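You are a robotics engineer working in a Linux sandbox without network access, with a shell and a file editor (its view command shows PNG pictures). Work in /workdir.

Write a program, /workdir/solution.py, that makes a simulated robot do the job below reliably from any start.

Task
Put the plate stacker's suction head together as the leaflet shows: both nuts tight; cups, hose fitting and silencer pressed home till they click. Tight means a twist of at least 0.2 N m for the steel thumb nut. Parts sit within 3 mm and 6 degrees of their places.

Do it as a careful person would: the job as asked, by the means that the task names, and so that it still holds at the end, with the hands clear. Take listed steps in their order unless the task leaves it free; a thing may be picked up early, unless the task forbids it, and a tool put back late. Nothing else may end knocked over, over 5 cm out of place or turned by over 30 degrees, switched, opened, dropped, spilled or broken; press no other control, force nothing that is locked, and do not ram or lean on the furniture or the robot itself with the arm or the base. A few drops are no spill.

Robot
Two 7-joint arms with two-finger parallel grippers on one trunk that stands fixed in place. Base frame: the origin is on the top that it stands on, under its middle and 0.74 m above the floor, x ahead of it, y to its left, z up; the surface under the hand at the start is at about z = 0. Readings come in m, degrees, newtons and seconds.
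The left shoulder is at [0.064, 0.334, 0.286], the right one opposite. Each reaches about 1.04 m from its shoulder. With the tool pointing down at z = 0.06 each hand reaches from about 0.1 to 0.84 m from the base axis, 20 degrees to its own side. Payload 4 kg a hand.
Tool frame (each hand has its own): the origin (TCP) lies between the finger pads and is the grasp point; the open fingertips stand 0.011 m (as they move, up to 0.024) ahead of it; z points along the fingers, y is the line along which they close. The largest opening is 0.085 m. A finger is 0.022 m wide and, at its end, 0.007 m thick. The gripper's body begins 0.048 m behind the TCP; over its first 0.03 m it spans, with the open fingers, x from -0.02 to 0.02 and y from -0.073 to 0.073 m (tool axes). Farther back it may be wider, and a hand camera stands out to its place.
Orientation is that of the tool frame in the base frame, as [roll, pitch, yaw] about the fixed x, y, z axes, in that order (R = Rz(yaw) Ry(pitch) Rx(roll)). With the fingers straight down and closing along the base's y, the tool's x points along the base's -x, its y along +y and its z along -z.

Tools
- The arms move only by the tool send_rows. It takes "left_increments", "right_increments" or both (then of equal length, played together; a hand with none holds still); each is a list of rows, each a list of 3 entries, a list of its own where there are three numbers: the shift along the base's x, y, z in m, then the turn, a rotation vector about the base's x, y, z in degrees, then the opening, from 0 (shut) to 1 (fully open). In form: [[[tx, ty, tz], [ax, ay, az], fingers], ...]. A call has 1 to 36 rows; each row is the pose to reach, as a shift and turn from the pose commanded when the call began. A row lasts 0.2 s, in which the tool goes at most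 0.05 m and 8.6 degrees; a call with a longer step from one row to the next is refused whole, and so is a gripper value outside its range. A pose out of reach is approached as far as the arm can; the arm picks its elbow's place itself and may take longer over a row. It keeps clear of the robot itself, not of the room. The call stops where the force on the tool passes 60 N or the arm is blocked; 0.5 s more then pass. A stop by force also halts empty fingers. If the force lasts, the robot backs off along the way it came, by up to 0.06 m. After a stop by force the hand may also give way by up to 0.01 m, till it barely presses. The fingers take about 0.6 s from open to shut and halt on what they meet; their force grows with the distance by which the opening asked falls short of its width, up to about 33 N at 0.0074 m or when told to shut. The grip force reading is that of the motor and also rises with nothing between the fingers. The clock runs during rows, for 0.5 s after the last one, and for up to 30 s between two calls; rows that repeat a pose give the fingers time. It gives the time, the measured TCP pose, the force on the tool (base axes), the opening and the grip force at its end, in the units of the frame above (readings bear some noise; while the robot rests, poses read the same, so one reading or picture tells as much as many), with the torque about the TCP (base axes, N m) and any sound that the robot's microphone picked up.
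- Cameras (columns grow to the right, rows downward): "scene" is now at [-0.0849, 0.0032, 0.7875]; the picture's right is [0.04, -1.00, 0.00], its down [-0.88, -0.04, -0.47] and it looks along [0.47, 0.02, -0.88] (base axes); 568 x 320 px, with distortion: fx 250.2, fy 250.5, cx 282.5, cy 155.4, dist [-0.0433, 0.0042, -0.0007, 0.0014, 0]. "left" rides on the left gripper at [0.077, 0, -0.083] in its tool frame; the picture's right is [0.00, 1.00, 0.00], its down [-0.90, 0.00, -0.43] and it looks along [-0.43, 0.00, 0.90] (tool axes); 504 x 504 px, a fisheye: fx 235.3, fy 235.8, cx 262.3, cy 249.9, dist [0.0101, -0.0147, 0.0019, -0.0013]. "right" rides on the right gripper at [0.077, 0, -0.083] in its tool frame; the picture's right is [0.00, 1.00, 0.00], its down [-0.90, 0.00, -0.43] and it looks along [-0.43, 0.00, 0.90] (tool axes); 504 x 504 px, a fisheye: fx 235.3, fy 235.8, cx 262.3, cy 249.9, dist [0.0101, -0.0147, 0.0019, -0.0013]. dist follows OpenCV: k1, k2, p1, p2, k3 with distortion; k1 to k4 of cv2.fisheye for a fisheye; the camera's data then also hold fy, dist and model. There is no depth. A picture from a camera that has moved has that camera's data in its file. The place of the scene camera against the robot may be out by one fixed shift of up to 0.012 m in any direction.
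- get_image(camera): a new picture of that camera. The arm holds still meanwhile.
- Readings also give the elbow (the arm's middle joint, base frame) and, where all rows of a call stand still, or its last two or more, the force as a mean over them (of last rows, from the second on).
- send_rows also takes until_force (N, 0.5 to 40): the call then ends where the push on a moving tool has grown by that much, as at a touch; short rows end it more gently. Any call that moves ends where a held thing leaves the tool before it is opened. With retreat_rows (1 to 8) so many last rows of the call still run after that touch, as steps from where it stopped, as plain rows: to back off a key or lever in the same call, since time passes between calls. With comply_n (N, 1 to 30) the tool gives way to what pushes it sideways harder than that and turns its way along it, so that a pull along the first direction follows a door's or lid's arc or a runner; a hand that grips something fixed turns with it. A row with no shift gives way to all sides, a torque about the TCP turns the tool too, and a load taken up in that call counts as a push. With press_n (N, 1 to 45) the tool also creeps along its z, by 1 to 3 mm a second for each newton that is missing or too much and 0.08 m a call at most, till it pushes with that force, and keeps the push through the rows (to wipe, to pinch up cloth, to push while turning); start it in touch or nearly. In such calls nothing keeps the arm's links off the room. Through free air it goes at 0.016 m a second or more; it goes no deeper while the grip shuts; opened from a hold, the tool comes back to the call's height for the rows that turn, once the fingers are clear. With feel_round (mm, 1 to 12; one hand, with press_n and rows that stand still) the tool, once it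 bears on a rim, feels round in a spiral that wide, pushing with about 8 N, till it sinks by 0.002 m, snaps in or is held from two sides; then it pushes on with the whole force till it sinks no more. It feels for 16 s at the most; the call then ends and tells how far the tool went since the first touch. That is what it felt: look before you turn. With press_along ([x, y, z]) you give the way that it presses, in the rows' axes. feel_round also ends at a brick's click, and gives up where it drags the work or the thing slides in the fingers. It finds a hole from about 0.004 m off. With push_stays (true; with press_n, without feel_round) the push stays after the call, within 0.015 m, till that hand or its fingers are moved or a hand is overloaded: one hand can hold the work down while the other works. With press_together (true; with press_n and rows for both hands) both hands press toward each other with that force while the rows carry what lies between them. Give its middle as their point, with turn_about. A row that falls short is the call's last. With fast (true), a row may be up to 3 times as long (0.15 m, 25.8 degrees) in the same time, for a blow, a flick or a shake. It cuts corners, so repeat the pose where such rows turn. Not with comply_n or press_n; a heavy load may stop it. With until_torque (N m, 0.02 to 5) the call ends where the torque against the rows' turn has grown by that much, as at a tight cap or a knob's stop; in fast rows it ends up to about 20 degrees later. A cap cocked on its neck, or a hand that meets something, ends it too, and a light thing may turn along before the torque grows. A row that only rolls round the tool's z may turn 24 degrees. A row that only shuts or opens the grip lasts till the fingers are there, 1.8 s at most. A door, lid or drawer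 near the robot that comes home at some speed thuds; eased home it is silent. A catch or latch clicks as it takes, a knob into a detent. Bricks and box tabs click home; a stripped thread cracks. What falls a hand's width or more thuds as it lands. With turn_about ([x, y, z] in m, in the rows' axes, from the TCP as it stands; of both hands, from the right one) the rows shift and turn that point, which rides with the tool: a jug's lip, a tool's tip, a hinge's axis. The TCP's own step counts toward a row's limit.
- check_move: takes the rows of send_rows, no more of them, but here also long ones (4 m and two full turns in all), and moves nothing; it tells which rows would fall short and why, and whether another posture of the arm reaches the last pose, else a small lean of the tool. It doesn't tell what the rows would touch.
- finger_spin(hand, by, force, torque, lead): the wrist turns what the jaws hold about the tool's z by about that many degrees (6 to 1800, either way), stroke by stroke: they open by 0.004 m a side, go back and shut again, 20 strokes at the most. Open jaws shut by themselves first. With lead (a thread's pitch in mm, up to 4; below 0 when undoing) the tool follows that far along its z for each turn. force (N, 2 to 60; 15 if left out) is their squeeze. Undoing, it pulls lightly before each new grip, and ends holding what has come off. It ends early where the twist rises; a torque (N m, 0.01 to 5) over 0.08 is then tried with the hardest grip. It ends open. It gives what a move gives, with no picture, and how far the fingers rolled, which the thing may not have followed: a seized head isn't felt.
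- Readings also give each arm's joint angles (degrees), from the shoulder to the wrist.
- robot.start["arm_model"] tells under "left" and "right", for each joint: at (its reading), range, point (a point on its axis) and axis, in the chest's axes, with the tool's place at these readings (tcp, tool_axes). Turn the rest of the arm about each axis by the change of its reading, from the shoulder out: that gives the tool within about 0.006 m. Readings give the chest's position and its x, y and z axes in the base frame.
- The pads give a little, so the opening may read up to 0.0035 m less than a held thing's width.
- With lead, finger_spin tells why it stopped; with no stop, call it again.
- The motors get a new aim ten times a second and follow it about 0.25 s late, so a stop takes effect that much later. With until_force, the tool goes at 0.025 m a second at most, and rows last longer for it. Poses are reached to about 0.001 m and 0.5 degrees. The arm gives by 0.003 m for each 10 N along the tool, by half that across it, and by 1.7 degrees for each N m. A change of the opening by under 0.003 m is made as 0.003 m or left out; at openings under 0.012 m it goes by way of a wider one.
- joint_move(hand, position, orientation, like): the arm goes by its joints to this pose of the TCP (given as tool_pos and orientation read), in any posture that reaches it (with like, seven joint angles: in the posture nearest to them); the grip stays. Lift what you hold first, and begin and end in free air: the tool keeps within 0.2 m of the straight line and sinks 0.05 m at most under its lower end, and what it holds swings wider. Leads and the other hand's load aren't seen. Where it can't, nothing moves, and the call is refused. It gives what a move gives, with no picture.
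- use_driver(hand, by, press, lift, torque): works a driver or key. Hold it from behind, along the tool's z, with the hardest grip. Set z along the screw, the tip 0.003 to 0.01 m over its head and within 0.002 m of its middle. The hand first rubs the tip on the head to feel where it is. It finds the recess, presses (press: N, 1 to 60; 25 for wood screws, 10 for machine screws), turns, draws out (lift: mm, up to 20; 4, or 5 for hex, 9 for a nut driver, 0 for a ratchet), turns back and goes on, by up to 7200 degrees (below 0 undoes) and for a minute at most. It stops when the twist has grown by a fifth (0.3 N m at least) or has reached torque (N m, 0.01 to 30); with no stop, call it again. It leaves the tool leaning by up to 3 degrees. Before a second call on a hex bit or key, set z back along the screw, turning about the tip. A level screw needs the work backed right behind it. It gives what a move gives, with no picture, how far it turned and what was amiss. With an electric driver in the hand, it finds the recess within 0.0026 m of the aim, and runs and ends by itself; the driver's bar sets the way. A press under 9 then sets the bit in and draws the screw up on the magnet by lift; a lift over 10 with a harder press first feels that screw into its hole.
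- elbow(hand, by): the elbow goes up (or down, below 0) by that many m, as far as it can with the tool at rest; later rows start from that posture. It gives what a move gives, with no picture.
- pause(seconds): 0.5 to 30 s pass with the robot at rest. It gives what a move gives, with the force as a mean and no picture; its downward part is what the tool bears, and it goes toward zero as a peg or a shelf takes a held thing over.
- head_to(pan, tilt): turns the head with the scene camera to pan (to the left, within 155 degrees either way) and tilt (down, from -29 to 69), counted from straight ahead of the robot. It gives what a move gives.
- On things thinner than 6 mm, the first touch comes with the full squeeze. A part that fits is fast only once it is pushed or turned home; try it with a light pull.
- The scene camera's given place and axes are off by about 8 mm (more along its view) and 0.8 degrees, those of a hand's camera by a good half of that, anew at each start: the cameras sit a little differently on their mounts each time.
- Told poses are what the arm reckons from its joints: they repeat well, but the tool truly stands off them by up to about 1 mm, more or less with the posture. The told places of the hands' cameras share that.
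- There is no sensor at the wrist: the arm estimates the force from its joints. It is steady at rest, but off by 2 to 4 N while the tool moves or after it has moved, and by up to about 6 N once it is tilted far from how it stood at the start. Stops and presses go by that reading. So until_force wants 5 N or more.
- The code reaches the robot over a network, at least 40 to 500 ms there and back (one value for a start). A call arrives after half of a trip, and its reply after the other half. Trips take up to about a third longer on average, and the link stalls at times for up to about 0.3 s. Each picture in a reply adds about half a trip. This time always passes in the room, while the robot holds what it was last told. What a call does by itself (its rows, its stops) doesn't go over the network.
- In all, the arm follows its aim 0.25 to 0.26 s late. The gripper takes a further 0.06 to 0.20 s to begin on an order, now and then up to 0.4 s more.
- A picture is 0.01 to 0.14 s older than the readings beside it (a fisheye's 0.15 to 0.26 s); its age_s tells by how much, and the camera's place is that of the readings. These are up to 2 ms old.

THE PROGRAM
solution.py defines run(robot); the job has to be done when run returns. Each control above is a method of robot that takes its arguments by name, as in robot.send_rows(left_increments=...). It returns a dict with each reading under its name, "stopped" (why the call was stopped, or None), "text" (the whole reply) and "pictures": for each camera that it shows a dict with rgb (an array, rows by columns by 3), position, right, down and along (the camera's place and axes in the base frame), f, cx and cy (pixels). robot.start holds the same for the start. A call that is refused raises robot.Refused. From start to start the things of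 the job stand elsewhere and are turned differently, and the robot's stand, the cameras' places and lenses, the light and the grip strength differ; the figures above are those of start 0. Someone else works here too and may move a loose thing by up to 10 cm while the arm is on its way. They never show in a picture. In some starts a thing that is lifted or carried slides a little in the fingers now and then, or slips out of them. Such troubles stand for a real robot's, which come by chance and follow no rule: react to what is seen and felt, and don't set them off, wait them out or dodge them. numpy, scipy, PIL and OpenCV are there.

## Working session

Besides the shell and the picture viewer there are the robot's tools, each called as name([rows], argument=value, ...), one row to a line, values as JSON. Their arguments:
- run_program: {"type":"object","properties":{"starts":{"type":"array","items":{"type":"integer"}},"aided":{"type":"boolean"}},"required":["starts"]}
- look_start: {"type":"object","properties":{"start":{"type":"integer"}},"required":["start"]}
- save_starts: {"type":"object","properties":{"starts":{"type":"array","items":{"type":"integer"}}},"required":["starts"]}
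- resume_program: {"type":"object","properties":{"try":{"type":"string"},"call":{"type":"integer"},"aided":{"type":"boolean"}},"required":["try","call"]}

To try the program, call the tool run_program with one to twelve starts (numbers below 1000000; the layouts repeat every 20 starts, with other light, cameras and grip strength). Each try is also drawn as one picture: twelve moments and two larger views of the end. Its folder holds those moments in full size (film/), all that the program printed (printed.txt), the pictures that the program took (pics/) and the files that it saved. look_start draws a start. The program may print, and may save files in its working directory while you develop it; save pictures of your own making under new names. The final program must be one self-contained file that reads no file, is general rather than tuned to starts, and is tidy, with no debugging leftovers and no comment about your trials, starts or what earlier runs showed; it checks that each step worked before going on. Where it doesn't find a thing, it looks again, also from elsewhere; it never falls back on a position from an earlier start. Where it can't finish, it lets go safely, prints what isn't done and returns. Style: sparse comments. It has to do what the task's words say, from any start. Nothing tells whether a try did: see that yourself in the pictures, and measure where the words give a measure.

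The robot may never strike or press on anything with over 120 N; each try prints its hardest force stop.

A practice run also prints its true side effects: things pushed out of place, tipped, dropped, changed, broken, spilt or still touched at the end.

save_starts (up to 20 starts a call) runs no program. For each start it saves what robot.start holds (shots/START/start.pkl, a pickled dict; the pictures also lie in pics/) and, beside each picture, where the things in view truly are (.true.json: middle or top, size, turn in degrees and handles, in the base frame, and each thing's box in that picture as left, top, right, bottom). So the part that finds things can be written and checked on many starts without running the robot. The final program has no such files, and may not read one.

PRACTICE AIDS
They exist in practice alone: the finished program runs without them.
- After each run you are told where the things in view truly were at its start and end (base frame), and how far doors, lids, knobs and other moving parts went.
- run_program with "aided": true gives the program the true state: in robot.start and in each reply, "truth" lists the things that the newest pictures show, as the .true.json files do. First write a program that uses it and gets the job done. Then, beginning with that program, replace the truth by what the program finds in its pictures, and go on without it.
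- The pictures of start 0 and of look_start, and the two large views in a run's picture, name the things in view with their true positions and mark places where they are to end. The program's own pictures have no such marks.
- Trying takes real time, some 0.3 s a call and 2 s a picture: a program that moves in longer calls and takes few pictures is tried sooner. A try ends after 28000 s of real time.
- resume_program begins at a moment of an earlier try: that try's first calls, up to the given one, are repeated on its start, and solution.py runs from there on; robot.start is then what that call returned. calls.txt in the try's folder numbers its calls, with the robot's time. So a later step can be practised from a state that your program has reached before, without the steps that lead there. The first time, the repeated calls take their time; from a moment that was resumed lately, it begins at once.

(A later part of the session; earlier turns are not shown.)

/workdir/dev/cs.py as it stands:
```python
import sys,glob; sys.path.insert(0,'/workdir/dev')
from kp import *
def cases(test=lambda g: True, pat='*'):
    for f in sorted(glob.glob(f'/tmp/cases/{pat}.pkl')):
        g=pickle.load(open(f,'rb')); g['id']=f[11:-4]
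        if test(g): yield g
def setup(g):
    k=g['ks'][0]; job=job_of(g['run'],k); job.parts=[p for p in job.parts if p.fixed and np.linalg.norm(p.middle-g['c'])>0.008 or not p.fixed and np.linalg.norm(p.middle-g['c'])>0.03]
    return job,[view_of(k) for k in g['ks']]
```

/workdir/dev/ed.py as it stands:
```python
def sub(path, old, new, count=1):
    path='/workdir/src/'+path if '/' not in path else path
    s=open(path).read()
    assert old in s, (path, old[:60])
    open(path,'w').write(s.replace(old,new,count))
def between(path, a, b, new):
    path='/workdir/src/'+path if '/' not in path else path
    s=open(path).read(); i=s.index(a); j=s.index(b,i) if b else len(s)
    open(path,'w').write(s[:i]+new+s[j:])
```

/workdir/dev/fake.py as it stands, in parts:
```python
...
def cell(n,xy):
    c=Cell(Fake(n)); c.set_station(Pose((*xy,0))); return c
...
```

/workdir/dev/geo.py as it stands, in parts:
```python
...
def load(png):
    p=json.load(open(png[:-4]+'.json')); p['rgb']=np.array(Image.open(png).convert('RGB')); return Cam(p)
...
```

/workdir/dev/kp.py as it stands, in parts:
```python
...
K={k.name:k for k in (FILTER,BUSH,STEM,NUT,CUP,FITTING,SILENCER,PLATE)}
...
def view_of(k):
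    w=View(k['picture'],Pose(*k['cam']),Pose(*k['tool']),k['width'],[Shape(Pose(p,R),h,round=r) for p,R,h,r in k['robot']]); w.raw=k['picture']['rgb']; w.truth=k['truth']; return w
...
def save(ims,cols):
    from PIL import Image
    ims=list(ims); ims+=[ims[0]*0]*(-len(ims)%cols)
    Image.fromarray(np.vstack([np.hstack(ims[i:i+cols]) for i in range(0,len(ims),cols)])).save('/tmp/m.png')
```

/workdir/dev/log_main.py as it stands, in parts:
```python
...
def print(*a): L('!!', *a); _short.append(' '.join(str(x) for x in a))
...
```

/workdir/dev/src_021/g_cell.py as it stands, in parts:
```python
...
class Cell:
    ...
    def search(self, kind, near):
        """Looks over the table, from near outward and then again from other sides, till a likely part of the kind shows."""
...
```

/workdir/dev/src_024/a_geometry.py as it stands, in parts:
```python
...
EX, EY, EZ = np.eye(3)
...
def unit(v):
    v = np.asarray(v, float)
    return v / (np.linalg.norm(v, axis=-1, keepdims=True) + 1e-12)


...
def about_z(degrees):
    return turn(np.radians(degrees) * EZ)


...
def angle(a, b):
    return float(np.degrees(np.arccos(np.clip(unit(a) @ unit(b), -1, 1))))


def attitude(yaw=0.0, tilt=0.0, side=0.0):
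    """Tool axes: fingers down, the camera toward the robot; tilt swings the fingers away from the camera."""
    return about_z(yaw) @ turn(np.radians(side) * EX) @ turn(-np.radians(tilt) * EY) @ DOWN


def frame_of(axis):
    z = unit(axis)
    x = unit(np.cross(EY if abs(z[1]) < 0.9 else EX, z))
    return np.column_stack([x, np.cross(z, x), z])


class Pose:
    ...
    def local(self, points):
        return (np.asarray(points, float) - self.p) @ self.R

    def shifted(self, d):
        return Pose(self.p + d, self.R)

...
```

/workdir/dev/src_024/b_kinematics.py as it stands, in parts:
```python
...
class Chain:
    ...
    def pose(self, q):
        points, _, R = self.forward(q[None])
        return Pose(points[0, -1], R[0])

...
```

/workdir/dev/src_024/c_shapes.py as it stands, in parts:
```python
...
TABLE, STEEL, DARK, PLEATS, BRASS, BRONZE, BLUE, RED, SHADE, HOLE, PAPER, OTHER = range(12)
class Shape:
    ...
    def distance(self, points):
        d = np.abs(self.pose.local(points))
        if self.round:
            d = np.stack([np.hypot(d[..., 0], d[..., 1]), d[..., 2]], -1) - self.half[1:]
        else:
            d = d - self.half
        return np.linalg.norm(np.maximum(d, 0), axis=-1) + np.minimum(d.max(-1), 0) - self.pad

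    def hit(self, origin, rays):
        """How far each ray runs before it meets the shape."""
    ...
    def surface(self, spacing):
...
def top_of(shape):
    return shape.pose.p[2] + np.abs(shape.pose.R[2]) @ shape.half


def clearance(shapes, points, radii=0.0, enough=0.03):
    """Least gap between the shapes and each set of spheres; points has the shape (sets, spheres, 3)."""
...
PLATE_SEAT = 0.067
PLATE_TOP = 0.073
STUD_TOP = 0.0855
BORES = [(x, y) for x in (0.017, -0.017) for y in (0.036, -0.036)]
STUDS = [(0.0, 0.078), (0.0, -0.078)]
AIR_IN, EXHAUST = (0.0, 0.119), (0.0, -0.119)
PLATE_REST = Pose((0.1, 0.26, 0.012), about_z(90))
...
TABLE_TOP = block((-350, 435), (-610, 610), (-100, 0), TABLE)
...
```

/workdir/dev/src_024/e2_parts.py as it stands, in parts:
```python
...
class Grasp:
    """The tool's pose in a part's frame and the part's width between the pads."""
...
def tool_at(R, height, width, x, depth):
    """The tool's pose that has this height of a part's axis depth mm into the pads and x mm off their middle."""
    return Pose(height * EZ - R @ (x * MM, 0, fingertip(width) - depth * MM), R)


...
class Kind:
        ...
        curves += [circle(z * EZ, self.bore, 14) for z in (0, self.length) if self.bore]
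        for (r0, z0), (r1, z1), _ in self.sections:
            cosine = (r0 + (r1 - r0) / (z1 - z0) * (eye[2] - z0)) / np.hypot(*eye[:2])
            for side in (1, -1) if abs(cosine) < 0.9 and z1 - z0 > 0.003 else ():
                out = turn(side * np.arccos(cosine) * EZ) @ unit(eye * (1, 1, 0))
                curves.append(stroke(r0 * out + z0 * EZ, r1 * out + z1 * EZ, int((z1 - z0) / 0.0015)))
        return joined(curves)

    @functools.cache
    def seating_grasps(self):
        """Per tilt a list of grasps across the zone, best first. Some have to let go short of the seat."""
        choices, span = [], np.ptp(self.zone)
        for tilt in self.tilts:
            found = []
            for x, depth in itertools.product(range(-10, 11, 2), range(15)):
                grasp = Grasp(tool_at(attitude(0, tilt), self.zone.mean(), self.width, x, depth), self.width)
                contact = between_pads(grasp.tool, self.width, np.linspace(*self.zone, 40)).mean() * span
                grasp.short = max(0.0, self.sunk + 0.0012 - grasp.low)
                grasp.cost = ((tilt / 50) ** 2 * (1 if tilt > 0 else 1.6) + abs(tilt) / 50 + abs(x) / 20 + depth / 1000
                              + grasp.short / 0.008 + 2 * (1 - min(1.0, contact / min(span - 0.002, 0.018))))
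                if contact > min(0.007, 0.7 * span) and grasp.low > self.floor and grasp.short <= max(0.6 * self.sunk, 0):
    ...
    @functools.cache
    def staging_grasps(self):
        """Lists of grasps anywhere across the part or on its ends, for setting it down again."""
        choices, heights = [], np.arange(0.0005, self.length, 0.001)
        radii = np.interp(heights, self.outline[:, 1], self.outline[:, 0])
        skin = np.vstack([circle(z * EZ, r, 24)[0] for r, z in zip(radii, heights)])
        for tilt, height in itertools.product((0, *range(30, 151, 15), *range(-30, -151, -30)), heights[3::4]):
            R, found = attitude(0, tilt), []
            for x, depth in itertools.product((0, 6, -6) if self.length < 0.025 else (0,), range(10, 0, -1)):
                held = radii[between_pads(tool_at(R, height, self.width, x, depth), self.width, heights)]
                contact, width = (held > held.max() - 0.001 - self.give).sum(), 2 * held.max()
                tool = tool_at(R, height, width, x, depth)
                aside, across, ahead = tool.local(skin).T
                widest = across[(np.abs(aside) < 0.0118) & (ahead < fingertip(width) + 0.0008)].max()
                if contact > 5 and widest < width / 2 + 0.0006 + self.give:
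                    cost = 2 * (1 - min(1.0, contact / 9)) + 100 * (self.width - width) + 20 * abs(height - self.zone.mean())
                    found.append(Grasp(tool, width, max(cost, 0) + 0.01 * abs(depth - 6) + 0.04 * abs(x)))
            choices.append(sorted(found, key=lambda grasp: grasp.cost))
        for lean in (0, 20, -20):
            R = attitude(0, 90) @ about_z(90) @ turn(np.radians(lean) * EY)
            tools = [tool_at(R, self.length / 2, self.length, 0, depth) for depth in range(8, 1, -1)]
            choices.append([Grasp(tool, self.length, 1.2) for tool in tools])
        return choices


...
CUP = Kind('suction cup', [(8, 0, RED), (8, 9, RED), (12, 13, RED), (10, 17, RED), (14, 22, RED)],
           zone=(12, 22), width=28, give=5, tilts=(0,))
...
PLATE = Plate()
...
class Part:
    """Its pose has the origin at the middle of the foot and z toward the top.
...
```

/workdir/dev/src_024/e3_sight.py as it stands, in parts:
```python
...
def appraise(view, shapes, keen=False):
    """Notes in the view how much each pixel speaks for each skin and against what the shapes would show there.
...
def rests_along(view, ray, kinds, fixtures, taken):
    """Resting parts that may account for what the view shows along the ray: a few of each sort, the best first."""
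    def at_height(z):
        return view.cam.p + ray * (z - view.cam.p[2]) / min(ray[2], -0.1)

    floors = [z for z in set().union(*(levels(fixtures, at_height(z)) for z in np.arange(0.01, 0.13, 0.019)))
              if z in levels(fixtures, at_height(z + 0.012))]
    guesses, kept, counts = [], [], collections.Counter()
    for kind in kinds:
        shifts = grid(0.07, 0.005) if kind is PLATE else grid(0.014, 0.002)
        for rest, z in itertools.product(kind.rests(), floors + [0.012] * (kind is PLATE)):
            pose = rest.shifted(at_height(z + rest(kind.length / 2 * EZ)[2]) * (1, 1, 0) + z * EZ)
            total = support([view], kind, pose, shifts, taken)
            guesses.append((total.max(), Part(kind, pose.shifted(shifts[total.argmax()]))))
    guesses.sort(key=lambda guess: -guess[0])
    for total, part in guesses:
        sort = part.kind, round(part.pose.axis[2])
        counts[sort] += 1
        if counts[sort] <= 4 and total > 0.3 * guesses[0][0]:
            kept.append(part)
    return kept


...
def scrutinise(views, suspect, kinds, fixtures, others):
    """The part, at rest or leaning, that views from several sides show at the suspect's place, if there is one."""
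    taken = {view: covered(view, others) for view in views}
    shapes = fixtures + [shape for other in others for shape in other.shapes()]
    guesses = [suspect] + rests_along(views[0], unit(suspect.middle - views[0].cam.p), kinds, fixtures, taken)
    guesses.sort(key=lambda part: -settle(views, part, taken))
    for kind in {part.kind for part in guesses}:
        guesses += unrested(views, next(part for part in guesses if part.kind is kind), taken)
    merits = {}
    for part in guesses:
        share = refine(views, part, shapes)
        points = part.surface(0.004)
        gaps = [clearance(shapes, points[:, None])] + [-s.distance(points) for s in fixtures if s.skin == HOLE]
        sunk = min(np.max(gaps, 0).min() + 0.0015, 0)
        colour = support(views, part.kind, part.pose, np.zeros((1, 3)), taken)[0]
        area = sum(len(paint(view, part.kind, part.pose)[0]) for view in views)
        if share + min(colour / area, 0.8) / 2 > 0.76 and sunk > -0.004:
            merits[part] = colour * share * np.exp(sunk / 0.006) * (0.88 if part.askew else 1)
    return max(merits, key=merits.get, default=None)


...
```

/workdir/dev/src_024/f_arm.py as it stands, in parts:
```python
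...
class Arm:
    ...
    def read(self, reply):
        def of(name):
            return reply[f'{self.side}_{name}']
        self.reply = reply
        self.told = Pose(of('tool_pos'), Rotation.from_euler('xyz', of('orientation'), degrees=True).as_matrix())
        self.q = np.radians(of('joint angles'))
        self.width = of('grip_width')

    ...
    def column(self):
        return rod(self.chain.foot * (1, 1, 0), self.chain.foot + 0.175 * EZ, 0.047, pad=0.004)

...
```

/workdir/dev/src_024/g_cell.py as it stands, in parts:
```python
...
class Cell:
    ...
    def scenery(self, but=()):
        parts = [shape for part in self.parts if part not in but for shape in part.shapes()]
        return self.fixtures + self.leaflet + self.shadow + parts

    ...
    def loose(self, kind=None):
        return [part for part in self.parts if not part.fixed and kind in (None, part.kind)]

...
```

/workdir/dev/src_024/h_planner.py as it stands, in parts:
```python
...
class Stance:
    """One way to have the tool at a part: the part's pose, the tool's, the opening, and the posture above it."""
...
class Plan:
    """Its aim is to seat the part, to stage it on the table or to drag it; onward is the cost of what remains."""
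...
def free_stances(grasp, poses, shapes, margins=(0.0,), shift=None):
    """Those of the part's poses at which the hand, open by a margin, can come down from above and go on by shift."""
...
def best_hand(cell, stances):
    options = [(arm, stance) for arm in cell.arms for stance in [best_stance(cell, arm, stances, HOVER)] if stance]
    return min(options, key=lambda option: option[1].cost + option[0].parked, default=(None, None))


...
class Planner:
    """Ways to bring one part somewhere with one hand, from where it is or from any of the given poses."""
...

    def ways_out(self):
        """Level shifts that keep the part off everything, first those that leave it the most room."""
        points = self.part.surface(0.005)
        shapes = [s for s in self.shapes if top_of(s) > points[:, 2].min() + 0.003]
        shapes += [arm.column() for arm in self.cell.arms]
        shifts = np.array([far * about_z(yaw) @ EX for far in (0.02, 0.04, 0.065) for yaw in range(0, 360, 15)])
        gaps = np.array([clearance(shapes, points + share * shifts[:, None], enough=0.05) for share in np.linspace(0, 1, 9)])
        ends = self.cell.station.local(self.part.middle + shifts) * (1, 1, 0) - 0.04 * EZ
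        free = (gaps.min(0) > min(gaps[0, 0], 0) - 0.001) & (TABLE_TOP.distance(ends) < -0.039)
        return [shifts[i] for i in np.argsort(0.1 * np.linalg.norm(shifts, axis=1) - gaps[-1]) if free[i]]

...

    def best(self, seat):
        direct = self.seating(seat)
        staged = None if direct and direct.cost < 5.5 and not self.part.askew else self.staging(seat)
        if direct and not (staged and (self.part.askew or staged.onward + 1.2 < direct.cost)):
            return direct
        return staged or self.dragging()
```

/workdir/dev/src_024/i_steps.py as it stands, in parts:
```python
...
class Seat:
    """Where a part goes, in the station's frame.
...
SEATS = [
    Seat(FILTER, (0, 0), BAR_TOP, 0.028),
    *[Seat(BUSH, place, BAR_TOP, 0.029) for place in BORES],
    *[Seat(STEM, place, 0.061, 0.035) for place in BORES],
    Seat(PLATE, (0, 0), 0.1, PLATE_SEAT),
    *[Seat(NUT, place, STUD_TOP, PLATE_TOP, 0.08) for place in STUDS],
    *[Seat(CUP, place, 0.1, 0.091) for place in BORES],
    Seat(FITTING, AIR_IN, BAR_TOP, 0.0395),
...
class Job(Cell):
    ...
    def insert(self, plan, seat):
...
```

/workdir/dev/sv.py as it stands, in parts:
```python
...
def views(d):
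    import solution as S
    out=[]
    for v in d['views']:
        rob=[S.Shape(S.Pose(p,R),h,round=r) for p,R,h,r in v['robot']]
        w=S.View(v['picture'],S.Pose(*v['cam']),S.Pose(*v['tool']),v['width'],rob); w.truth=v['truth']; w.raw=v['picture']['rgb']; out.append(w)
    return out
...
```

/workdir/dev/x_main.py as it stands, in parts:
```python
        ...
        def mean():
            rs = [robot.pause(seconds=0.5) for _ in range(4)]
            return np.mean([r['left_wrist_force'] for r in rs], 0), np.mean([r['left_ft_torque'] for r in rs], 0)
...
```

```bash
cd /workdir && python dev/cases2.py 024 | tail -30; python - <<'E'
import sys; sys.path.insert(0,'/workdir/dev')
from cs import *
for g in cases(lambda g: True,'024*'):
    print(g['id'],g['run'][-3:],g['pics'],g['name'][:6],'PH' if g['phantom'] else '',round(g['tilt']),np.round(g['local']*1e3),g['said'][:50])
E
```

```text
2 024_start300 [56, 57, 58]  keeper plate 159 [177.  36.  13.] | None T [-2.1, 1.2, -2.0] tilt 159
3 024_start300 [63, 64, 65]  keeper plate 159 [177.  36.  13.] | None T [-1.9, -4.2, 10.7] tilt 159
5 024_start301 [25, 26, 27] PHANTOM silencer -1 [100.  -4.   9.] | ('silencer', [100.5, -2.8, 8.7], 'tilt', 90, '') 
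22 024_start303 [45, 46, 47]  keeper plate 175 [98. 55.  7.] | ('keeper plate', [97.7, 55.5, 7.1], 'tilt', 5, 'askew') T [0.5, -0.7, -0.1] tilt 175
36 024_start307 [42, 43, 44]  keeper plate 180 [117.  92.   3.] | ('keeper plate', [119.1, 92.0, 2.7], 'tilt', 1, '') T [-1.6, -0.6, 0.3] tilt 180
41 024_start313 [47, 48, 49]  keeper plate 180 [138.  34.   3.] | None T [0.9, -0.0, -0.2] tilt 180
42 024_start313 [54, 55, 56]  keeper plate 180 [138.  34.   3.] | None T [-1.5, -3.7, -0.1] tilt 180
43 024_start317 [39, 40, 41]  keeper plate 7 [101. 195.  15.] | None T [46.5, -12.2, -0.0] tilt 0
70
024_000 300 [27, 28, 29] guide   83 [ 35. 393.   9.] ('guide bush', [33.8, 393.6, 9.6], 'tilt', 82, '')
024_001 300 [51, 52, 53] keeper  0 [103. 260.  15.] ('keeper plate', [101.5, 261.1, 15.2], 'tilt', 0, 
024_002 300 [56, 57, 58] keeper  159 [177.  36.  13.] None truth-belief [-2.1, 1.2, -2.0] tilt 159
024_003 300 [63, 64, 65] keeper  159 [177.  36.  13.] None truth-belief [-1.9, -4.2, 10.7] tilt 159
024_004 301 [12, 13, 14] dust f  0 [ 135. -173.   19.] ('dust filter', [137.0, -171.8, 19.0], 'tilt', 0, 
024_005 301 [25, 26, 27] silenc PH -1 [100.  -4.   9.] ('silencer', [100.5, -2.8, 8.7], 'tilt', 90, '') 
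024_006 301 [28, 29, 30] guide   83 [-133.   -9.    9.] ('guide bush', [-132.4, -11.2, 8.9], 'tilt', 83, '
024_007 301 [33, 34, 35] guide   0 [-176.  257.   16.] ('guide bush', [-177.8, 254.9, 15.9], 'tilt', 0, '
024_008 301 [36, 37, 38] guide   83 [-172.  -62.    9.] ('guide bush', [-171.2, -64.9, 9.8], 'tilt', 83, '
024_009 301 [40, 41, 42] guide   83 [-150.  151.    9.] ('guide bush', [-151.1, 148.2, 9.4], 'tilt', 82, '
024_010 301 [66, 67, 68] keeper  0 [105. 101.   3.] ('keeper plate', [104.7, 101.5, 2.8], 'tilt', 0, '
024_011 301 [71, 72, 73] keeper  0 [105.  99.   3.] ('keeper plate', [105.6, 98.7, 3.1], 'tilt', 0, ''
024_012 301 [77, 78, 79] keeper  0 [110.  97.   3.] ('keeper plate', [109.5, 97.2, 3.0], 'tilt', 0, ''
024_013 301 [82, 83, 84] keeper  0 [94. 88.  3.] ('keeper plate', [94.6, 87.6, 3.3], 'tilt', 0, '')
024_014 301 [87, 88, 89] keeper  0 [90. 69.  3.] ('keeper plate', [89.3, 67.4, 3.1], 'tilt', 1, '')
024_015 301 [92, 93, 94] keeper  0 [95. 87.  3.] ('keeper plate', [94.3, 88.5, 2.8], 'tilt', 0, '')
024_016 301 [97, 98, 99] keeper  0 [90. 69.  3.] ('keeper plate', [88.4, 69.8, 2.9], 'tilt', 1, '')
024_017 301 [102, 103, 104] keeper  0 [95. 86.  3.] ('keeper plate', [93.6, 86.7, 2.9], 'tilt', 0, '')
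024_018 301 [107, 108, 109] keeper  0 [90. 68.  3.] ('keeper plate', [89.4, 68.7, 3.0], 'tilt', 1, '')
024_019 301 [112, 113, 114] keeper  0 [96. 86.  3.] ('keeper plate', [94.9, 87.2, 3.2], 'tilt', 0, '')
024_020 302 [27, 28, 29] guide   0 [-217.  168.   16.] ('guide bush', [-218.4, 166.2, 16.0], 'tilt', 0, '
024_021 303 [39, 40, 41] keeper  0 [100. 260.  15.] ('keeper plate', [100.1, 260.0, 15.2], 'tilt', 0, 
024_022 303 [45, 46, 47] keeper  175 [98. 55.  7.] ('keeper plate', [97.7, 55.5, 7.1], 'tilt', 5, 'as
024_023 303 [50, 51, 52] keeper  0 [ 16. 311.  35.] ('keeper plate', [15.4, 310.6, 34.7], 'tilt', 0, '
024_024 305 [54, 55, 56] keeper  0 [105. 260.  15.] ('keeper plate', [104.7, 259.8, 15.1], 'tilt', 0, 
024_025 305 [59, 60, 61] keeper  5 [ 91. 156.  11.] ('keeper plate', [91.4, 156.1, 11.4], 'tilt', 5, '
024_026 305 [64, 65, 66] keeper  0 [122.  70.   3.] ('keeper plate', [123.0, 69.3, 2.9], 'tilt', 0, ''
024_027 306 [39, 40, 41] keeper  1 [ 76. 111.  13.] ('keeper plate', [77.3, 111.1, 14.0], 'tilt', 1, '
024_028 306 [44, 45, 46] keeper  4 [ 81. 106.   9.] ('keeper plate', [81.4, 105.8, 9.1], 'tilt', 4, 'a
024_029 306 [48, 49, 50] keeper  4 [ 81. 106.   9.] ('keeper plate', [81.4, 105.5, 9.0], 'tilt', 4, 'a
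024_030 306 [52, 53, 54] keeper  4 [ 81. 106.   9.] ('keeper plate', [80.3, 105.5, 9.2], 'tilt', 4, 'a
024_031 306 [56, 57, 58] keeper  4 [ 81. 106.   9.] ('keeper plate', [81.2, 104.7, 9.2], 'tilt', 4, 'a
024_032 306 [60, 61, 62] keeper  4 [ 81. 106.   9.] ('keeper plate', [81.3, 105.3, 9.3], 'tilt', 4, 'a
024_033 306 [64, 65, 66] keeper  4 [ 81. 106.   9.] ('keeper plate', [81.3, 105.2, 9.3], 'tilt', 4, 'a
024_034 306 [68, 69, 70] keeper  4 [ 81. 106.   9.] ('keeper plate', [81.0, 105.7, 9.2], 'tilt', 4, 'a
024_035 307 [16, 17, 18] guide   83 [-72.  99.   9.] ('guide bush', [-70.4, 99.9, 9.3], 'tilt', 83, '')
024_036 307 [42, 43, 44] keeper  180 [117.  92.   3.] ('keeper plate', [119.1, 92.0, 2.7], 'tilt', 1, ''
024_037 307 [52, 53, 54] keeper PH -1 [ 76. -83.  15.] None truth-belief [-71.5, 86.1, 88.2] tilt 180
024_038 310 [42, 43, 44] keeper  0 [102. 260.  15.] ('keeper plate', [101.4, 260.3, 14.9], 'tilt', 0, 
024_039 310 [47, 48, 49] keeper  5 [ 90. 214.  15.] ('keeper plate', [90.6, 213.7, 14.9], 'tilt', 7, '
024_040 310 [52, 53, 54] keeper  0 [282. 352.   3.] ('keeper plate', [282.0, 351.9, 2.9], 'tilt', 0, '
024_041 313 [47, 48, 49] keeper  180 [138.  34.   3.] None truth-belief [0.9, -0.0, -0.2] tilt 180
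024_042 313 [54, 55, 56] keeper  180 [138.  34.   3.] None truth-belief [-1.5, -3.7, -0.1] tilt 180
024_043 317 [39, 40, 41] keeper  7 [101. 195.  15.] None truth-belief [46.5, -12.2, -0.0] tilt 0
024_044 317 [43, 44, 45] keeper  0 [158. 184.   3.] ('keeper plate', [158.9, 183.4, 2.9], 'tilt', 0, '
024_045 317 [48, 49, 50] keeper  0 [174. 195.   3.] ('keeper plate', [175.1, 194.9, 3.1], 'tilt', 0, '
024_046 317 [53, 54, 55] keeper  0 [180. 212.   3.] ('keeper plate', [180.9, 211.9, 3.0], 'tilt', 0, '
024_047 317 [58, 59, 60] keeper  0 [181. 211.   3.] ('keeper plate', [182.6, 211.0, 3.1], 'tilt', 0, '
024_048 317 [63, 64, 65] keeper  0 [172. 195.   3.] ('keeper plate', [172.3, 194.3, 3.1], 'tilt', 0, '
024_049 317 [68, 69, 70] keeper  0 [166. 177.   3.] ('keeper plate', [167.2, 176.2, 3.1], 'tilt', 0, '
024_050 317 [73, 74, 75] keeper  0 [169. 175.   3.] ('keeper plate', [170.0, 174.7, 2.9], 'tilt', 0, '
024_051 318 [38, 39, 40] guide   0 [-186.  368.   16.] ('guide bush', [-183.8, 370.5, 15.9], 'tilt', 0, '
024_052 318 [58, 59, 60] keeper  16 [147. 272.  11.] ('keeper plate', [148.1, 271.1, 8.9], 'tilt', 13, 
024_053 318 [63, 64, 65] keeper  16 [147. 272.  11.] ('keeper plate', [148.4, 270.9, 10.2], 'tilt', 16,
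024_054 318 [67, 68, 69] keeper  16 [147. 272.  11.] ('keeper plate', [148.4, 271.1, 10.5], 'tilt', 16,
024_055 318 [71, 72, 73] keeper  16 [147. 272.  11.] ('keeper plate', [148.7, 271.0, 10.2], 'tilt', 16,
024_056 318 [75, 76, 77] keeper  16 [147. 272.  11.] ('keeper plate', [148.3, 271.0, 10.2], 'tilt', 15,
024_057 318 [79, 80, 81] keeper  16 [147. 272.  11.] ('keeper plate', [148.7, 270.8, 10.5], 'tilt', 16,
024_058 318 [83, 84, 85] keeper  16 [147. 272.  11.] ('keeper plate', [148.2, 271.1, 10.5], 'tilt', 15,
024_059 318 [87, 88, 89] keeper  16 [147. 272.  11.] ('keeper plate', [148.8, 270.9, 10.5], 'tilt', 16,
024_060 319 [20, 21, 22] dust f  0 [ -45. -515.   19.] ('dust filter', [-42.5, -516.7, 19.4], 'tilt', 1, 
024_061 319 [53, 54, 55] keeper  0 [103. 260.  15.] ('keeper plate', [102.6, 260.8, 15.0], 'tilt', 0, 
024_062 319 [58, 59, 60] keeper  0 [101.  84.   3.] ('keeper plate', [99.9, 84.9, 2.9], 'tilt', 0, '')
024_063 319 [63, 64, 65] keeper  0 [97. 67.  3.] ('keeper plate', [97.0, 68.2, 3.1], 'tilt', 1, '')
024_064 319 [68, 69, 70] keeper  0 [97. 85.  3.] ('keeper plate', [96.6, 85.9, 2.9], 'tilt', 0, '')
024_065 319 [73, 74, 75] keeper  0 [97. 67.  3.] ('keeper plate', [97.8, 68.3, 3.1], 'tilt', 0, '')
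024_066 319 [78, 79, 80] keeper  0 [98. 87.  3.] ('keeper plate', [96.9, 88.6, 3.1], 'tilt', 0, '')
024_067 319 [83, 84, 85] keeper  0 [98. 69.  3.] ('keeper plate', [98.1, 69.9, 3.0], 'tilt', 0, '')
024_068 319 [88, 89, 90] keeper  0 [99. 89.  3.] ('keeper plate', [97.9, 90.2, 3.2], 'tilt', 0, '')
024_069 319 [93, 94, 95] keeper  0 [98. 69.  3.] ('keeper plate', [97.9, 70.1, 3.3], 'tilt', 0, '')
```

```bash
cd /workdir && cat > /tmp/v.py <<'E'
import sys; sys.path.insert(0,'/workdir/dev')
from cs import *
ims=[]
for id in sys.argv[1:]:
    g=pickle.load(open(f'/tmp/cases/{id}.pkl','rb')); v=view_of(g['ks'][0]); ims.append(np.ascontiguousarray(v.raw))
save(ims,4)
E
python /tmp/v.py 024_002 024_014 024_028 024_037 024_041 024_047 024_053 024_063
```

```text
(no output)
```

View /tmp/m.png

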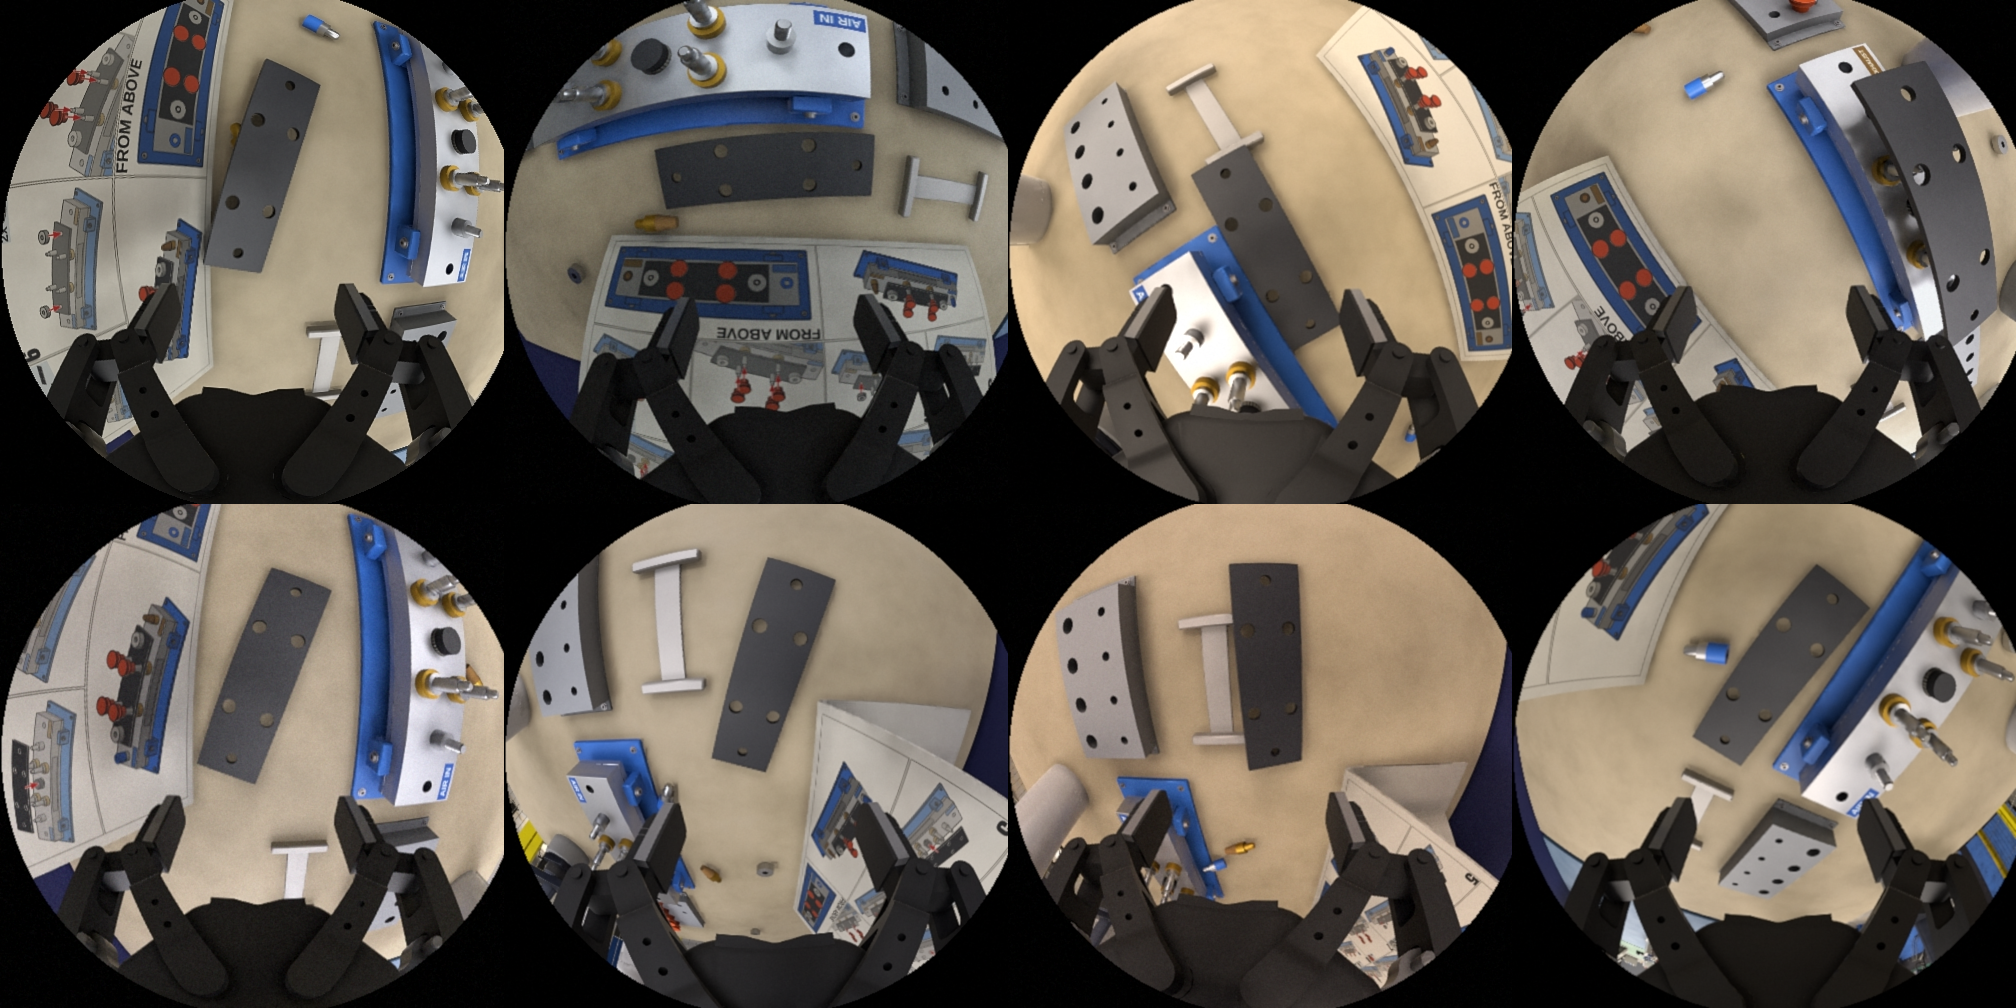

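```bash
cd /workdir && python dev/t_ex4.py 024_002 024_003 024_041 024_042 024_037; python - <<'E'
import re,glob,numpy as np
d=[]
for f in glob.glob('/workdir/runs/02[234]_start*/log.txt'):
    L=open(f).read().split('\n'); i=next((k for k,l in enumerate(L) if l.startswith('== keeper')),None)
    if i is None: continue
    rows=[(eval(m[1]),eval(m[2]),float(m[3])) for l in L[i:i+30] for m in [re.search(r' p(\[.*?\]) F(\[.*?\]) w([\d.]+)',l)] if m]
    for a,b,c in zip(rows,rows[1:],rows[2:]):
        if a[2]>65 and 50<b[2]<58 and c[0][2]>b[0][2]+30: d.append((a[1][2],b[1][2],c[1][2],c[0][2]-b[0][2])); break
print(np.mean(d,0),np.std(d,0),len(d))
d=[]
for f in glob.glob('/workdir/runs/02[234]_start*/log.txt'):
    L=open(f).read().split('\n')
    for i in [k for k,l in enumerate(L) if l.startswith('== plunger')]:
        rows=[(eval(m[1]),eval(m[2]),float(m[3])) for l in L[i:i+30] for m in [re.search(r' p(\[.*?\]) F(\[.*?\]) w([\d.]+)',l)] if m]
        for a,b,c in zip(rows,rows[1:],rows[2:]):
            if a[2]>13 and 6<b[2]<12 and c[0][2]>b[0][2]+30: d.append((a[1][2],b[1][2],c[1][2],c[0][2]-b[0][2])); break
print(np.mean(d,0),np.std(d,0),len(d))
E
```

```text
024_002 keeper plate 159 [56, 57, 58] []
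    keeper plate askew 21 [ 0.7  0.7 -0.1] share 0.90 col 97141 mean 2.66 gap -4.4
    keeper plate  0 [ 1.5 -3.5  1.9] share 0.34 col 94714 mean 2.39 gap -9.8
    keeper plate askew 21 [ 0.7  0.7 -0.1] share 0.90 col 97141 mean 2.66 gap -4.4
024_003 keeper plate 159 [63, 64, 65] []
    keeper plate askew 21 [-0.2  0.3 -0.3] share 0.93 col 90833 mean 2.28 gap -3.9
    keeper plate  0 [ 1.2 -0.1  1.6] share 0.24 col 85470 mean 2.21 gap -4.0
    keeper plate askew 21 [-0.2  0.3 -0.3] share 0.93 col 90833 mean 2.28 gap -3.9
024_041 keeper plate 180 [47, 48, 49] []
    keeper plate  0 [-0.9  0.   0.2] share 0.88 col 101878 mean 2.65 gap -6.0
    keeper plate askew 1 [-0.9  0.   0.2] share 0.88 col 100895 mean 2.62 gap -5.9
    keeper plate askew 1 [-0.9  0.   0.2] share 0.88 col 100895 mean 2.62 gap -5.9
024_042 keeper plate 180 [54, 55, 56] []
    keeper plate  0 [ 0.1 -0.2 -0.2] share 0.91 col 91912 mean 2.53 gap -6.5
    keeper plate  0 [ 0.1 -0.2 -0.1] share 0.91 col 92018 mean 2.53 gap -6.5
    keeper plate  0 [ 0.1 -0.2 -0.2] share 0.91 col 91549 mean 2.52 gap -6.5
024_037 keeper plate -1 [52, 53, 54] []
    keeper plate  0 [ -6.1 -10.7  -0.2] share 0.06 col -84742 mean -2.21 gap -9.6
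    keeper plate askew 44 [  0.   10.9 122.7] share 0.15 col -74761 mean -0.81 gap 30.0
    keeper plate  0 [ -6.1 -10.7  -0.2] share 0.06 col -84742 mean -2.21 gap -9.6
[ 0.80555556  0.97222222 -1.11111111 51.16111111] [1.12594268 1.34342248 1.26442296 6.60804551] 36
[ 0.84722222  0.88194444 -0.91666667 50.17291667] [1.1566201  1.14562288 1.22757666 0.36557009] 144
```

```bash
cd /workdir && sed -n 1,58p src/c_shapes.py && grep -n "def frame_of" -A8 src/a_geometry.py && grep -n "def attitude" -A6 src/*.py && cat dev/ed.py
```

```text
# ---------------------------------------------------------------- shapes of the robot and the station

TABLE, STEEL, DARK, PLEATS, BRASS, BRONZE, BLUE, RED, SHADE, HOLE, PAPER, OTHER = range(12)


class Shape:
    """A box, or a cylinder about its z axis when round. A pad widens it for collision checks."""

    def __init__(self, pose, half, skin=OTHER, round=False, pad=0.0):
        self.pose, self.half, self.skin, self.round, self.pad = pose, np.array(half, float), skin, round, pad

    def placed(self, pose):
        return Shape(pose * self.pose, self.half, self.skin, self.round, self.pad)

    def distance(self, points):
        d = np.abs(self.pose.local(points))
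        if self.round:
            d = np.stack([np.hypot(d[..., 0], d[..., 1]), d[..., 2]], -1) - self.half[1:]
        else:
            d = d - self.half
        return np.linalg.norm(np.maximum(d, 0), axis=-1) + np.minimum(d.max(-1), 0) - self.pad

    def hit(self, origin, rays):
        """How far each ray runs before it meets the shape."""
        o, d = self.pose.local(origin), rays @ self.pose.R + 1e-12
        a, b = (-self.half - o) / d, (self.half - o) / d
        near, far = np.minimum(a, b).max(-1), np.maximum(a, b).min(-1)
        if self.round:
            k = d[..., 0] ** 2 + d[..., 1] ** 2
            mid = -(d[..., :2] @ o[:2]) / k
            span = mid ** 2 - (o[:2] @ o[:2] - self.half[0] ** 2) / k
            root = np.sqrt(np.maximum(span, 0))
            near, far = np.maximum(near, mid - root), np.minimum(far, mid + root)
        return np.where((near < far) & (near > 0), near, np.inf)

    def surface(self, spacing):
        counts = np.ceil(2 * self.half / spacing).astype(int) + 1
        grid = np.stack(np.meshgrid(*[np.linspace(-1, 1, n) for n in counts]), -1).reshape(-1, 3)
        grid = grid[np.abs(grid).max(1) == 1]
        if self.round:
            grid[:, :2] /= np.maximum(np.hypot(grid[:, :1], grid[:, 1:2]), 1)
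        return self.pose(grid * self.half)


def block(x, y, z, skin=OTHER, pad=0.0):
    """A box from its ranges in mm."""
    ranges = np.array([x, y, z]) * MM
    return Shape(Pose(ranges.mean(1)), np.ptp(ranges, axis=1) / 2, skin, pad=pad)


def rod(a, b, radius, skin=OTHER, pad=0.0):
    a, b = np.array(a, float), np.array(b, float)
    return Shape(Pose((a + b) / 2, frame_of(b - a)), [radius, radius, np.linalg.norm(b - a) / 2], skin, True, pad)


def top_of(shape):
53:def frame_of(axis):
54-    z = unit(axis)
55-    x = unit(np.cross(EY if abs(z[1]) < 0.9 else EX, z))
56-    return np.column_stack([x, np.cross(z, x), z])
57-
58-
59-class Pose:
60-    def __init__(self, p=(0, 0, 0), R=np.eye(3)):
61-        self.p, self.R = np.array(p, float), np.array(R, float)
src/a_geometry.py:48:def attitude(yaw=0.0, tilt=0.0, side=0.0):
src/a_geometry.py-49-    """Tool axes: fingers down, the camera toward the robot; tilt swings the fingers away from the camera."""
src/a_geometry.py-50-    return about_z(yaw) @ turn(np.radians(side) * EX) @ turn(-np.radians(tilt) * EY) @ DOWN
src/a_geometry.py-51-
src/a_geometry.py-52-
src/a_geometry.py-53-def frame_of(axis):
src/a_geometry.py-54-    z = unit(axis)
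def sub(path, old, new, count=1):
    path='/workdir/src/'+path if '/' not in path else path
    s=open(path).read()
    assert old in s, (path, old[:60])
    open(path,'w').write(s.replace(old,new,count))
def between(path, a, b, new):
    path='/workdir/src/'+path if '/' not in path else path
    s=open(path).read(); i=s.index(a); j=s.index(b,i) if b else len(s)
    open(path,'w').write(s[:i]+new+s[j:])
```

```bash
cd /workdir && python - <<'E'
import sys; sys.path.insert(0,'dev')
from ed import *
sub('e3_sight.py',"floors + [0.012] * (kind is PLATE)","floors + [PLATE_REST.p[2], STEM_TOP] * (kind is PLATE)")
sub('c_shapes.py',"STUD_TOP = 0.0855\n","STUD_TOP = 0.0855\nSTEM_TOP = 0.1\n")
sub('i_steps.py',"Seat(PLATE, (0, 0), 0.1, PLATE_SEAT)","Seat(PLATE, (0, 0), STEM_TOP, PLATE_SEAT)")
sub('i_steps.py',"Seat(CUP, place, 0.1, 0.091)","Seat(CUP, place, STEM_TOP, 0.091)")
sub('e3_sight.py',"""        gaps = [clearance(shapes, points[:, None])] + [-s.distance(points) for s in fixtures if s.skin == HOLE]
        sunk = min(np.max(gaps, 0).min() + 0.0015, 0)
""","""        gaps = np.min([s.distance(points) + s.pad for s in shapes], 0)
        sunk = min(np.max([gaps] + [-s.distance(points) for s in fixtures if s.skin == HOLE], 0).min() + 0.0015, 0)
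""")
sub('e2_parts.py',"""    def staging_grasps(self):
        return self.seating_grasps()
""","""    @functools.cache
    def staging_grasps(self):
        return [[Grasp(tool_at(attitude(), self.length / 2, self.width, x, depth), self.width, abs(x) / 100 + 1 - depth / 2)
                 for depth in (2, 1, 0)] for x in range(-75, 76, 25)]
""")
between('h_planner.py',"    def ways_out(self):","    def best(self, seat):",'''    def graspable(self, shift):
        poses = [start.shifted(shift) for start in self.starts]
        grasps = (grasp for grasps in self.kind.staging_grasps() for grasp in grasps[:1])
        return any(free_stances(grasp, poses, self.shapes, (0.006,)) for grasp in grasps)

    def ways_out(self):
        """Level shifts that keep the part off everything, first those that leave the fingers room around it."""
        points = self.part.surface(0.005)
        shapes = [s for s in self.shapes if top_of(s) > points[:, 2].min() + 0.003]
        shapes += [arm.column() for arm in self.cell.arms]
        shifts = np.array([far * about_z(yaw) @ EX for far in (0.02, 0.04, 0.065, 0.1) for yaw in range(0, 360, 15)])
        gaps = np.array([clearance(shapes, points + share * shifts[:, None], enough=0.05) for share in np.linspace(0, 1, 11)])
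        ends = self.cell.station.local(self.part.middle + shifts) * (1, 1, 0) - 0.04 * EZ
        free = (gaps.min(0) > min(gaps[0, 0], 0) - 0.001) & (TABLE_TOP.distance(ends) < -0.039)
        ways = [shifts[i] for i in np.argsort(0.1 * np.linalg.norm(shifts, axis=1) - gaps[-1]) if free[i]]
        return [*itertools.islice(filter(self.graspable, ways), 8), *ways[:12]]

    def dragging(self):
        """A plan that draws the part into the open with the shut fingertips on its top."""
        body, axis, heights = self.part.shapes(), self.part.pose.axis, np.arange(0.003, self.kind.length, 0.005)
        up = axis * np.sign(axis[2]) if abs(axis[2]) > 0.8 else unit(EZ - axis[2] * axis)
        above = self.part.pose(heights[:, None] * EZ) + up
        tops = {tuple(np.round(p - (min(s.hit(p, -up) for s in body) - 0.0012) * up, 4)) for p in above}
        poses = [Pose(top, frame_of(up) @ about_z(yaw)) for top in tops for yaw in range(0, 360, 15)]
        for shift, tilt in itertools.product(self.ways_out(), (0, 25, -25, 45)):
            grasp = Grasp(tool_at(attitude(0, tilt), 0.0, 0.0, -11 * np.sign(tilt), 0), 0.0)
            stances = free_stances(grasp, [s.part for s in free_stances(grasp, poses, body)], self.shapes, shift=shift)
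            for stance in stances:
                stance.cost += 30 * np.linalg.norm(stance.part.p - self.part.middle)
            arm, pick = best_hand(self.cell, stances)
            if pick:
                place = Stance(self.part.pose.shifted(shift), pick.tool.shifted(shift), 0.0, 0.0)
                return Plan('drag', arm, grasp, pick, place)
        return None

''')
E
./build.sh; cat > dev/t_ex6.py <<'E'
import sys,time; sys.path.insert(0,'/workdir/dev')
from cs import *
for id in sys.argv[1:]:
    g=pickle.load(open(f'/tmp/cases/{id}.pkl','rb')); kind=K[g['name']]; job,views=setup(g)
    fx=job.scenery(job.loose()); others=job.loose(); views=views[:3]
    for v in views: appraise(v,fx,True)
    s=Part(kind,Pose(g['c']+(0.002,-0.002,0)-kind.length/2*EZ)); p=scrutinise(views,s,[kind],fx,others)
    print(id,g['name'],g['tilt'],np.round(g['local']*1e3),p and (round(angle(p.pose.axis,EZ)),np.round((p.middle-g['c'])*1e3,1),p.askew))
    if p:
        t=time.time(); job.parts.append(p); seat=next(s for s in SEATS if s.kind is kind); pl=Planner(job,p).best(seat)
        print('   plan',pl and (pl.aim,round(pl.cost,1),np.round(pl.grasp.tool.p*1e3),round(pl.pick.opening*1e3),np.round(job.station.local(pl.place.part.p)*1e3),round(pl.onward,1)),round(time.time()-t,1))
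E
python dev/t_ex6.py 024_002 024_012 024_014 024_028 024_041 & python dev/t_ex6.py 024_045 024_047 024_053 024_062 024_063 024_022 024_025; wait
```

```text
024_002 keeper plate 159 [177.  36.  13.] (21, array([ 0.7,  0.7, -0.1]), True)
   plan ('drag', np.float64(1.0), array([ 0.,  0., 24.]), 0, array([138.,  37.,  10.]), 20.0) 2.2
024_012 keeper plate 0 [110.  97.   3.] (0, array([ 0.2, -1.1,  0. ]), False)
   plan ('stage', np.float64(2.1), array([75.,  0., 21.]), 64, array([-175.,  100.,    0.]), np.float64(1.2)) 3.6
024_014 keeper plate 0 [90. 69.  3.] (1, array([ 0. , -1.9,  0.4]), False)
   plan ('drag', np.float64(0.8), array([ 0.,  0., 24.]), 0, array([101., 105.,   0.]), 20.0) 6.6
024_028 keeper plate 4 [ 81. 106.   9.] (3, array([ 0.2, -0.3,  0.1]), True)
   plan ('stage', np.float64(1.6), array([-50.,   0.,  21.]), 70, array([ 250., -325.,    0.]), np.float64(0.7)) 1.5
024_041 keeper plate 180 [138.  34.   3.] (0, array([-0.9,  0. ,  0.2]), False)
   plan ('seat', np.float64(0.7), array([ 0.,  0., 21.]), 70, array([ 0.,  0., 67.]), 20.0) 0.2
024_045 keeper plate 0 [174. 195.   3.] (0, array([0.1, 0.2, 0.1]), False)
   plan ('stage', np.float64(1.1), array([25.,  0., 21.]), 70, array([ 200., -400.,    0.]), np.float64(0.7)) 1.5
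024_047 keeper plate 0 [181. 211.   3.] (0, array([0.6, 0.2, 0.1]), False)
   plan ('stage', np.float64(1.3), array([50.,  0., 21.]), 70, array([ 200., -400.,    0.]), np.float64(0.7)) 1.7
024_053 keeper plate 16 [147. 272.  11.] (16, array([ 0. ,  0.2, -0.7]), True)
   plan ('stage', np.float64(2.9), array([ 0.,  0., 23.]), 70, array([ 225., -425.,    0.]), np.float64(0.7)) 0.7
024_062 keeper plate 0 [101.  84.   3.] (0, array([-0.3,  0. , -0.1]), False)
   plan ('stage', np.float64(1.5), array([-50.,   0.,  21.]), 70, array([300., 300.,   0.]), np.float64(0.8)) 2.2
024_063 keeper plate 0 [97. 67.  3.] (1, array([-0.2,  0.4,  0.1]), False)
   plan ('stage', np.float64(1.5), array([-50.,   0.,  21.]), 70, array([300., 300.,   0.]), np.float64(0.8)) 1.4
024_022 keeper plate 175 [98. 55.  7.] (5, array([-0.5,  0.7,  0.1]), True)
   plan ('stage', np.float64(1.1), array([ 0.,  0., 21.]), 70, array([300., 375.,   0.]), np.float64(0.8)) 0.7
024_025 keeper plate 5 [ 91. 156.  11.] (5, array([0.3, 0.6, 0.3]), True)
   plan ('stage', np.float64(1.1), array([ 0.,  0., 21.]), 70, array([ 200., -400.,    0.]), np.float64(0.7)) 0.8
```

```bash
cd /workdir && grep -n -A14 '## DROP' runs/024_start307/log.txt | grep -v send_rows | tail -12 | cut -c1-170; grep -n 'scanned\|pic ' runs/024_start307/log.txt | tail -24 | cut -c1-120;  cat dev/t_ex5.py
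```

```text
--
237:## DROP keeper plate 0.98 [4.5, 2.6, 152.5]
240-!! keeper plate: it slipped out of the fingers
243-  c257 pic 46 left
244-   shows False 0.2 [0.1, -0.2, 2.1] truth-belief [3.5, 2.4, 33.0] tilt 180
245-  c259 pic 47 left
246-   scanned [4.9, 2.8, 0.0] []
247-  c261 pic 48 left
248-   scanned [4.9, 2.8, 0.0] []
249-  c263 pic 49 left
250-   scanned [0.8, 100.0, 0.0] []
251-  c266 pic 50 left
223:  c236 pic 42 left
224:  c238 pic 43 left
225:  c240 pic 44 left
229:  c243 pic 45 left
243:  c257 pic 46 left
245:  c259 pic 47 left
246:   scanned [4.9, 2.8, 0.0] []
247:  c261 pic 48 left
248:   scanned [4.9, 2.8, 0.0] []
249:  c263 pic 49 left
250:   scanned [0.8, 100.0, 0.0] []
251:  c266 pic 50 left
252:   scanned [-0.8, -100.0, 0.0] []
253:  c269 pic 51 left
254:   scanned [-139.2, 101.1, 0.0] [('late', [84.0, -77.0, 15.0])]
255:  c271 pic 52 left
256:  c276 pic 53 right
257:  c278 pic 54 right
259:  c280 pic 55 right
260:   scanned [150.8, 98.8, 0.0] []
261:  c283 pic 56 right
262:   scanned [-140.8, -98.9, 0.0] []
263:  c286 pic 57 right
264:   scanned [149.2, -101.2, 0.0] []
"""scrutinise on given pictures: RUN KIND x y z(mm, station) pic pic pic"""
import sys; sys.path.insert(0,'/workdir/dev')
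from cs import *
import solution as S
run=sys.argv[1]; kind=K[sys.argv[2]]; ks=keep(run); ims=[]
for spec in sys.argv[3:]:
    pics=list(map(int,spec.split(','))); k=ks[pics[0]]; job=job_of(run,k); views=[view_of(ks[n]) for n in pics]
    T=[t for n in pics for t in ks[n]['truth'] if kind.name in t['name']]; v=views[0]
    t=min(T,key=lambda t:np.linalg.norm(np.cross(t['centre']-v.cam.p,v.cam.axis))); c=np.array(t['centre'])
    job.parts=[p for p in job.parts if p.fixed or np.linalg.norm(p.middle-c)>0.025]
    fx=job.scenery(job.loose()); others=job.loose()
    for v in views: appraise(v,fx,True)
    s=Part(kind,Pose(c+(0.002,-0.002,0)-kind.length/2*EZ)); H=[]; _r=S.refine
    def rf(vs,p,shapes,*a):
        r=_r(vs,p,shapes,*a); taken={v:covered(v,others) for v in views}
        col=support(vs,p.kind,p.pose,np.zeros((1,3)),taken)[0]; gap=clearance(shapes,p.surface(0.004)[None])[0]
        H.append((col*r*np.exp(min(gap+.0015,0)/.006),p,r,col,col/sum(len(paint(v,p.kind,p.pose)[0]) for v in vs),gap)); return r
    S.refine=rf; res=scrutinise(views,s,[kind],fx,others); S.refine=_r
    print(spec,'truth tilt',t['tilt'],np.round(job.station.local(c)*1e3),'result',bool(res)); H.sort(key=lambda h:-h[0])
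    near=min(H,key=lambda h: np.linalg.norm(h[1].middle-c)*1e3+abs(angle(h[1].pose.axis,EZ)-t['tilt'])/4)
    for m,p,r,col,mean,gap in H[:3]+[near]: print('   ',p.kind.name,'askew' if p.askew else '',round(angle(p.pose.axis,EZ)),np.round((p.middle-c)*1e3,1),'share %.2f col %.0f mean %.2f gap %.1f'%(r,col,mean,gap*1e3))
    sc=1 if kind is PLATE else 3
    ims+=[cut(overlay(v,[res or near[1]],sc),v,c,sc,130) for v in views]
    for v in views:
        g=np.float32(v.gain); best=g[1:].argmax(0)+1; pal=np.array([(0,0,0),(200,200,200),(90,90,160),(255,255,0),(255,160,0),(160,80,0),(0,0,255),(255,0,0)],np.uint8)
        m=pal[best]*np.clip(g[1:].max(0)/2,0,1)[...,None]; ims.append(cut(cv2.resize(np.uint8(m),None,fx=sc,fy=sc,interpolation=0),v,c,sc,130))
save(ims,6)
```

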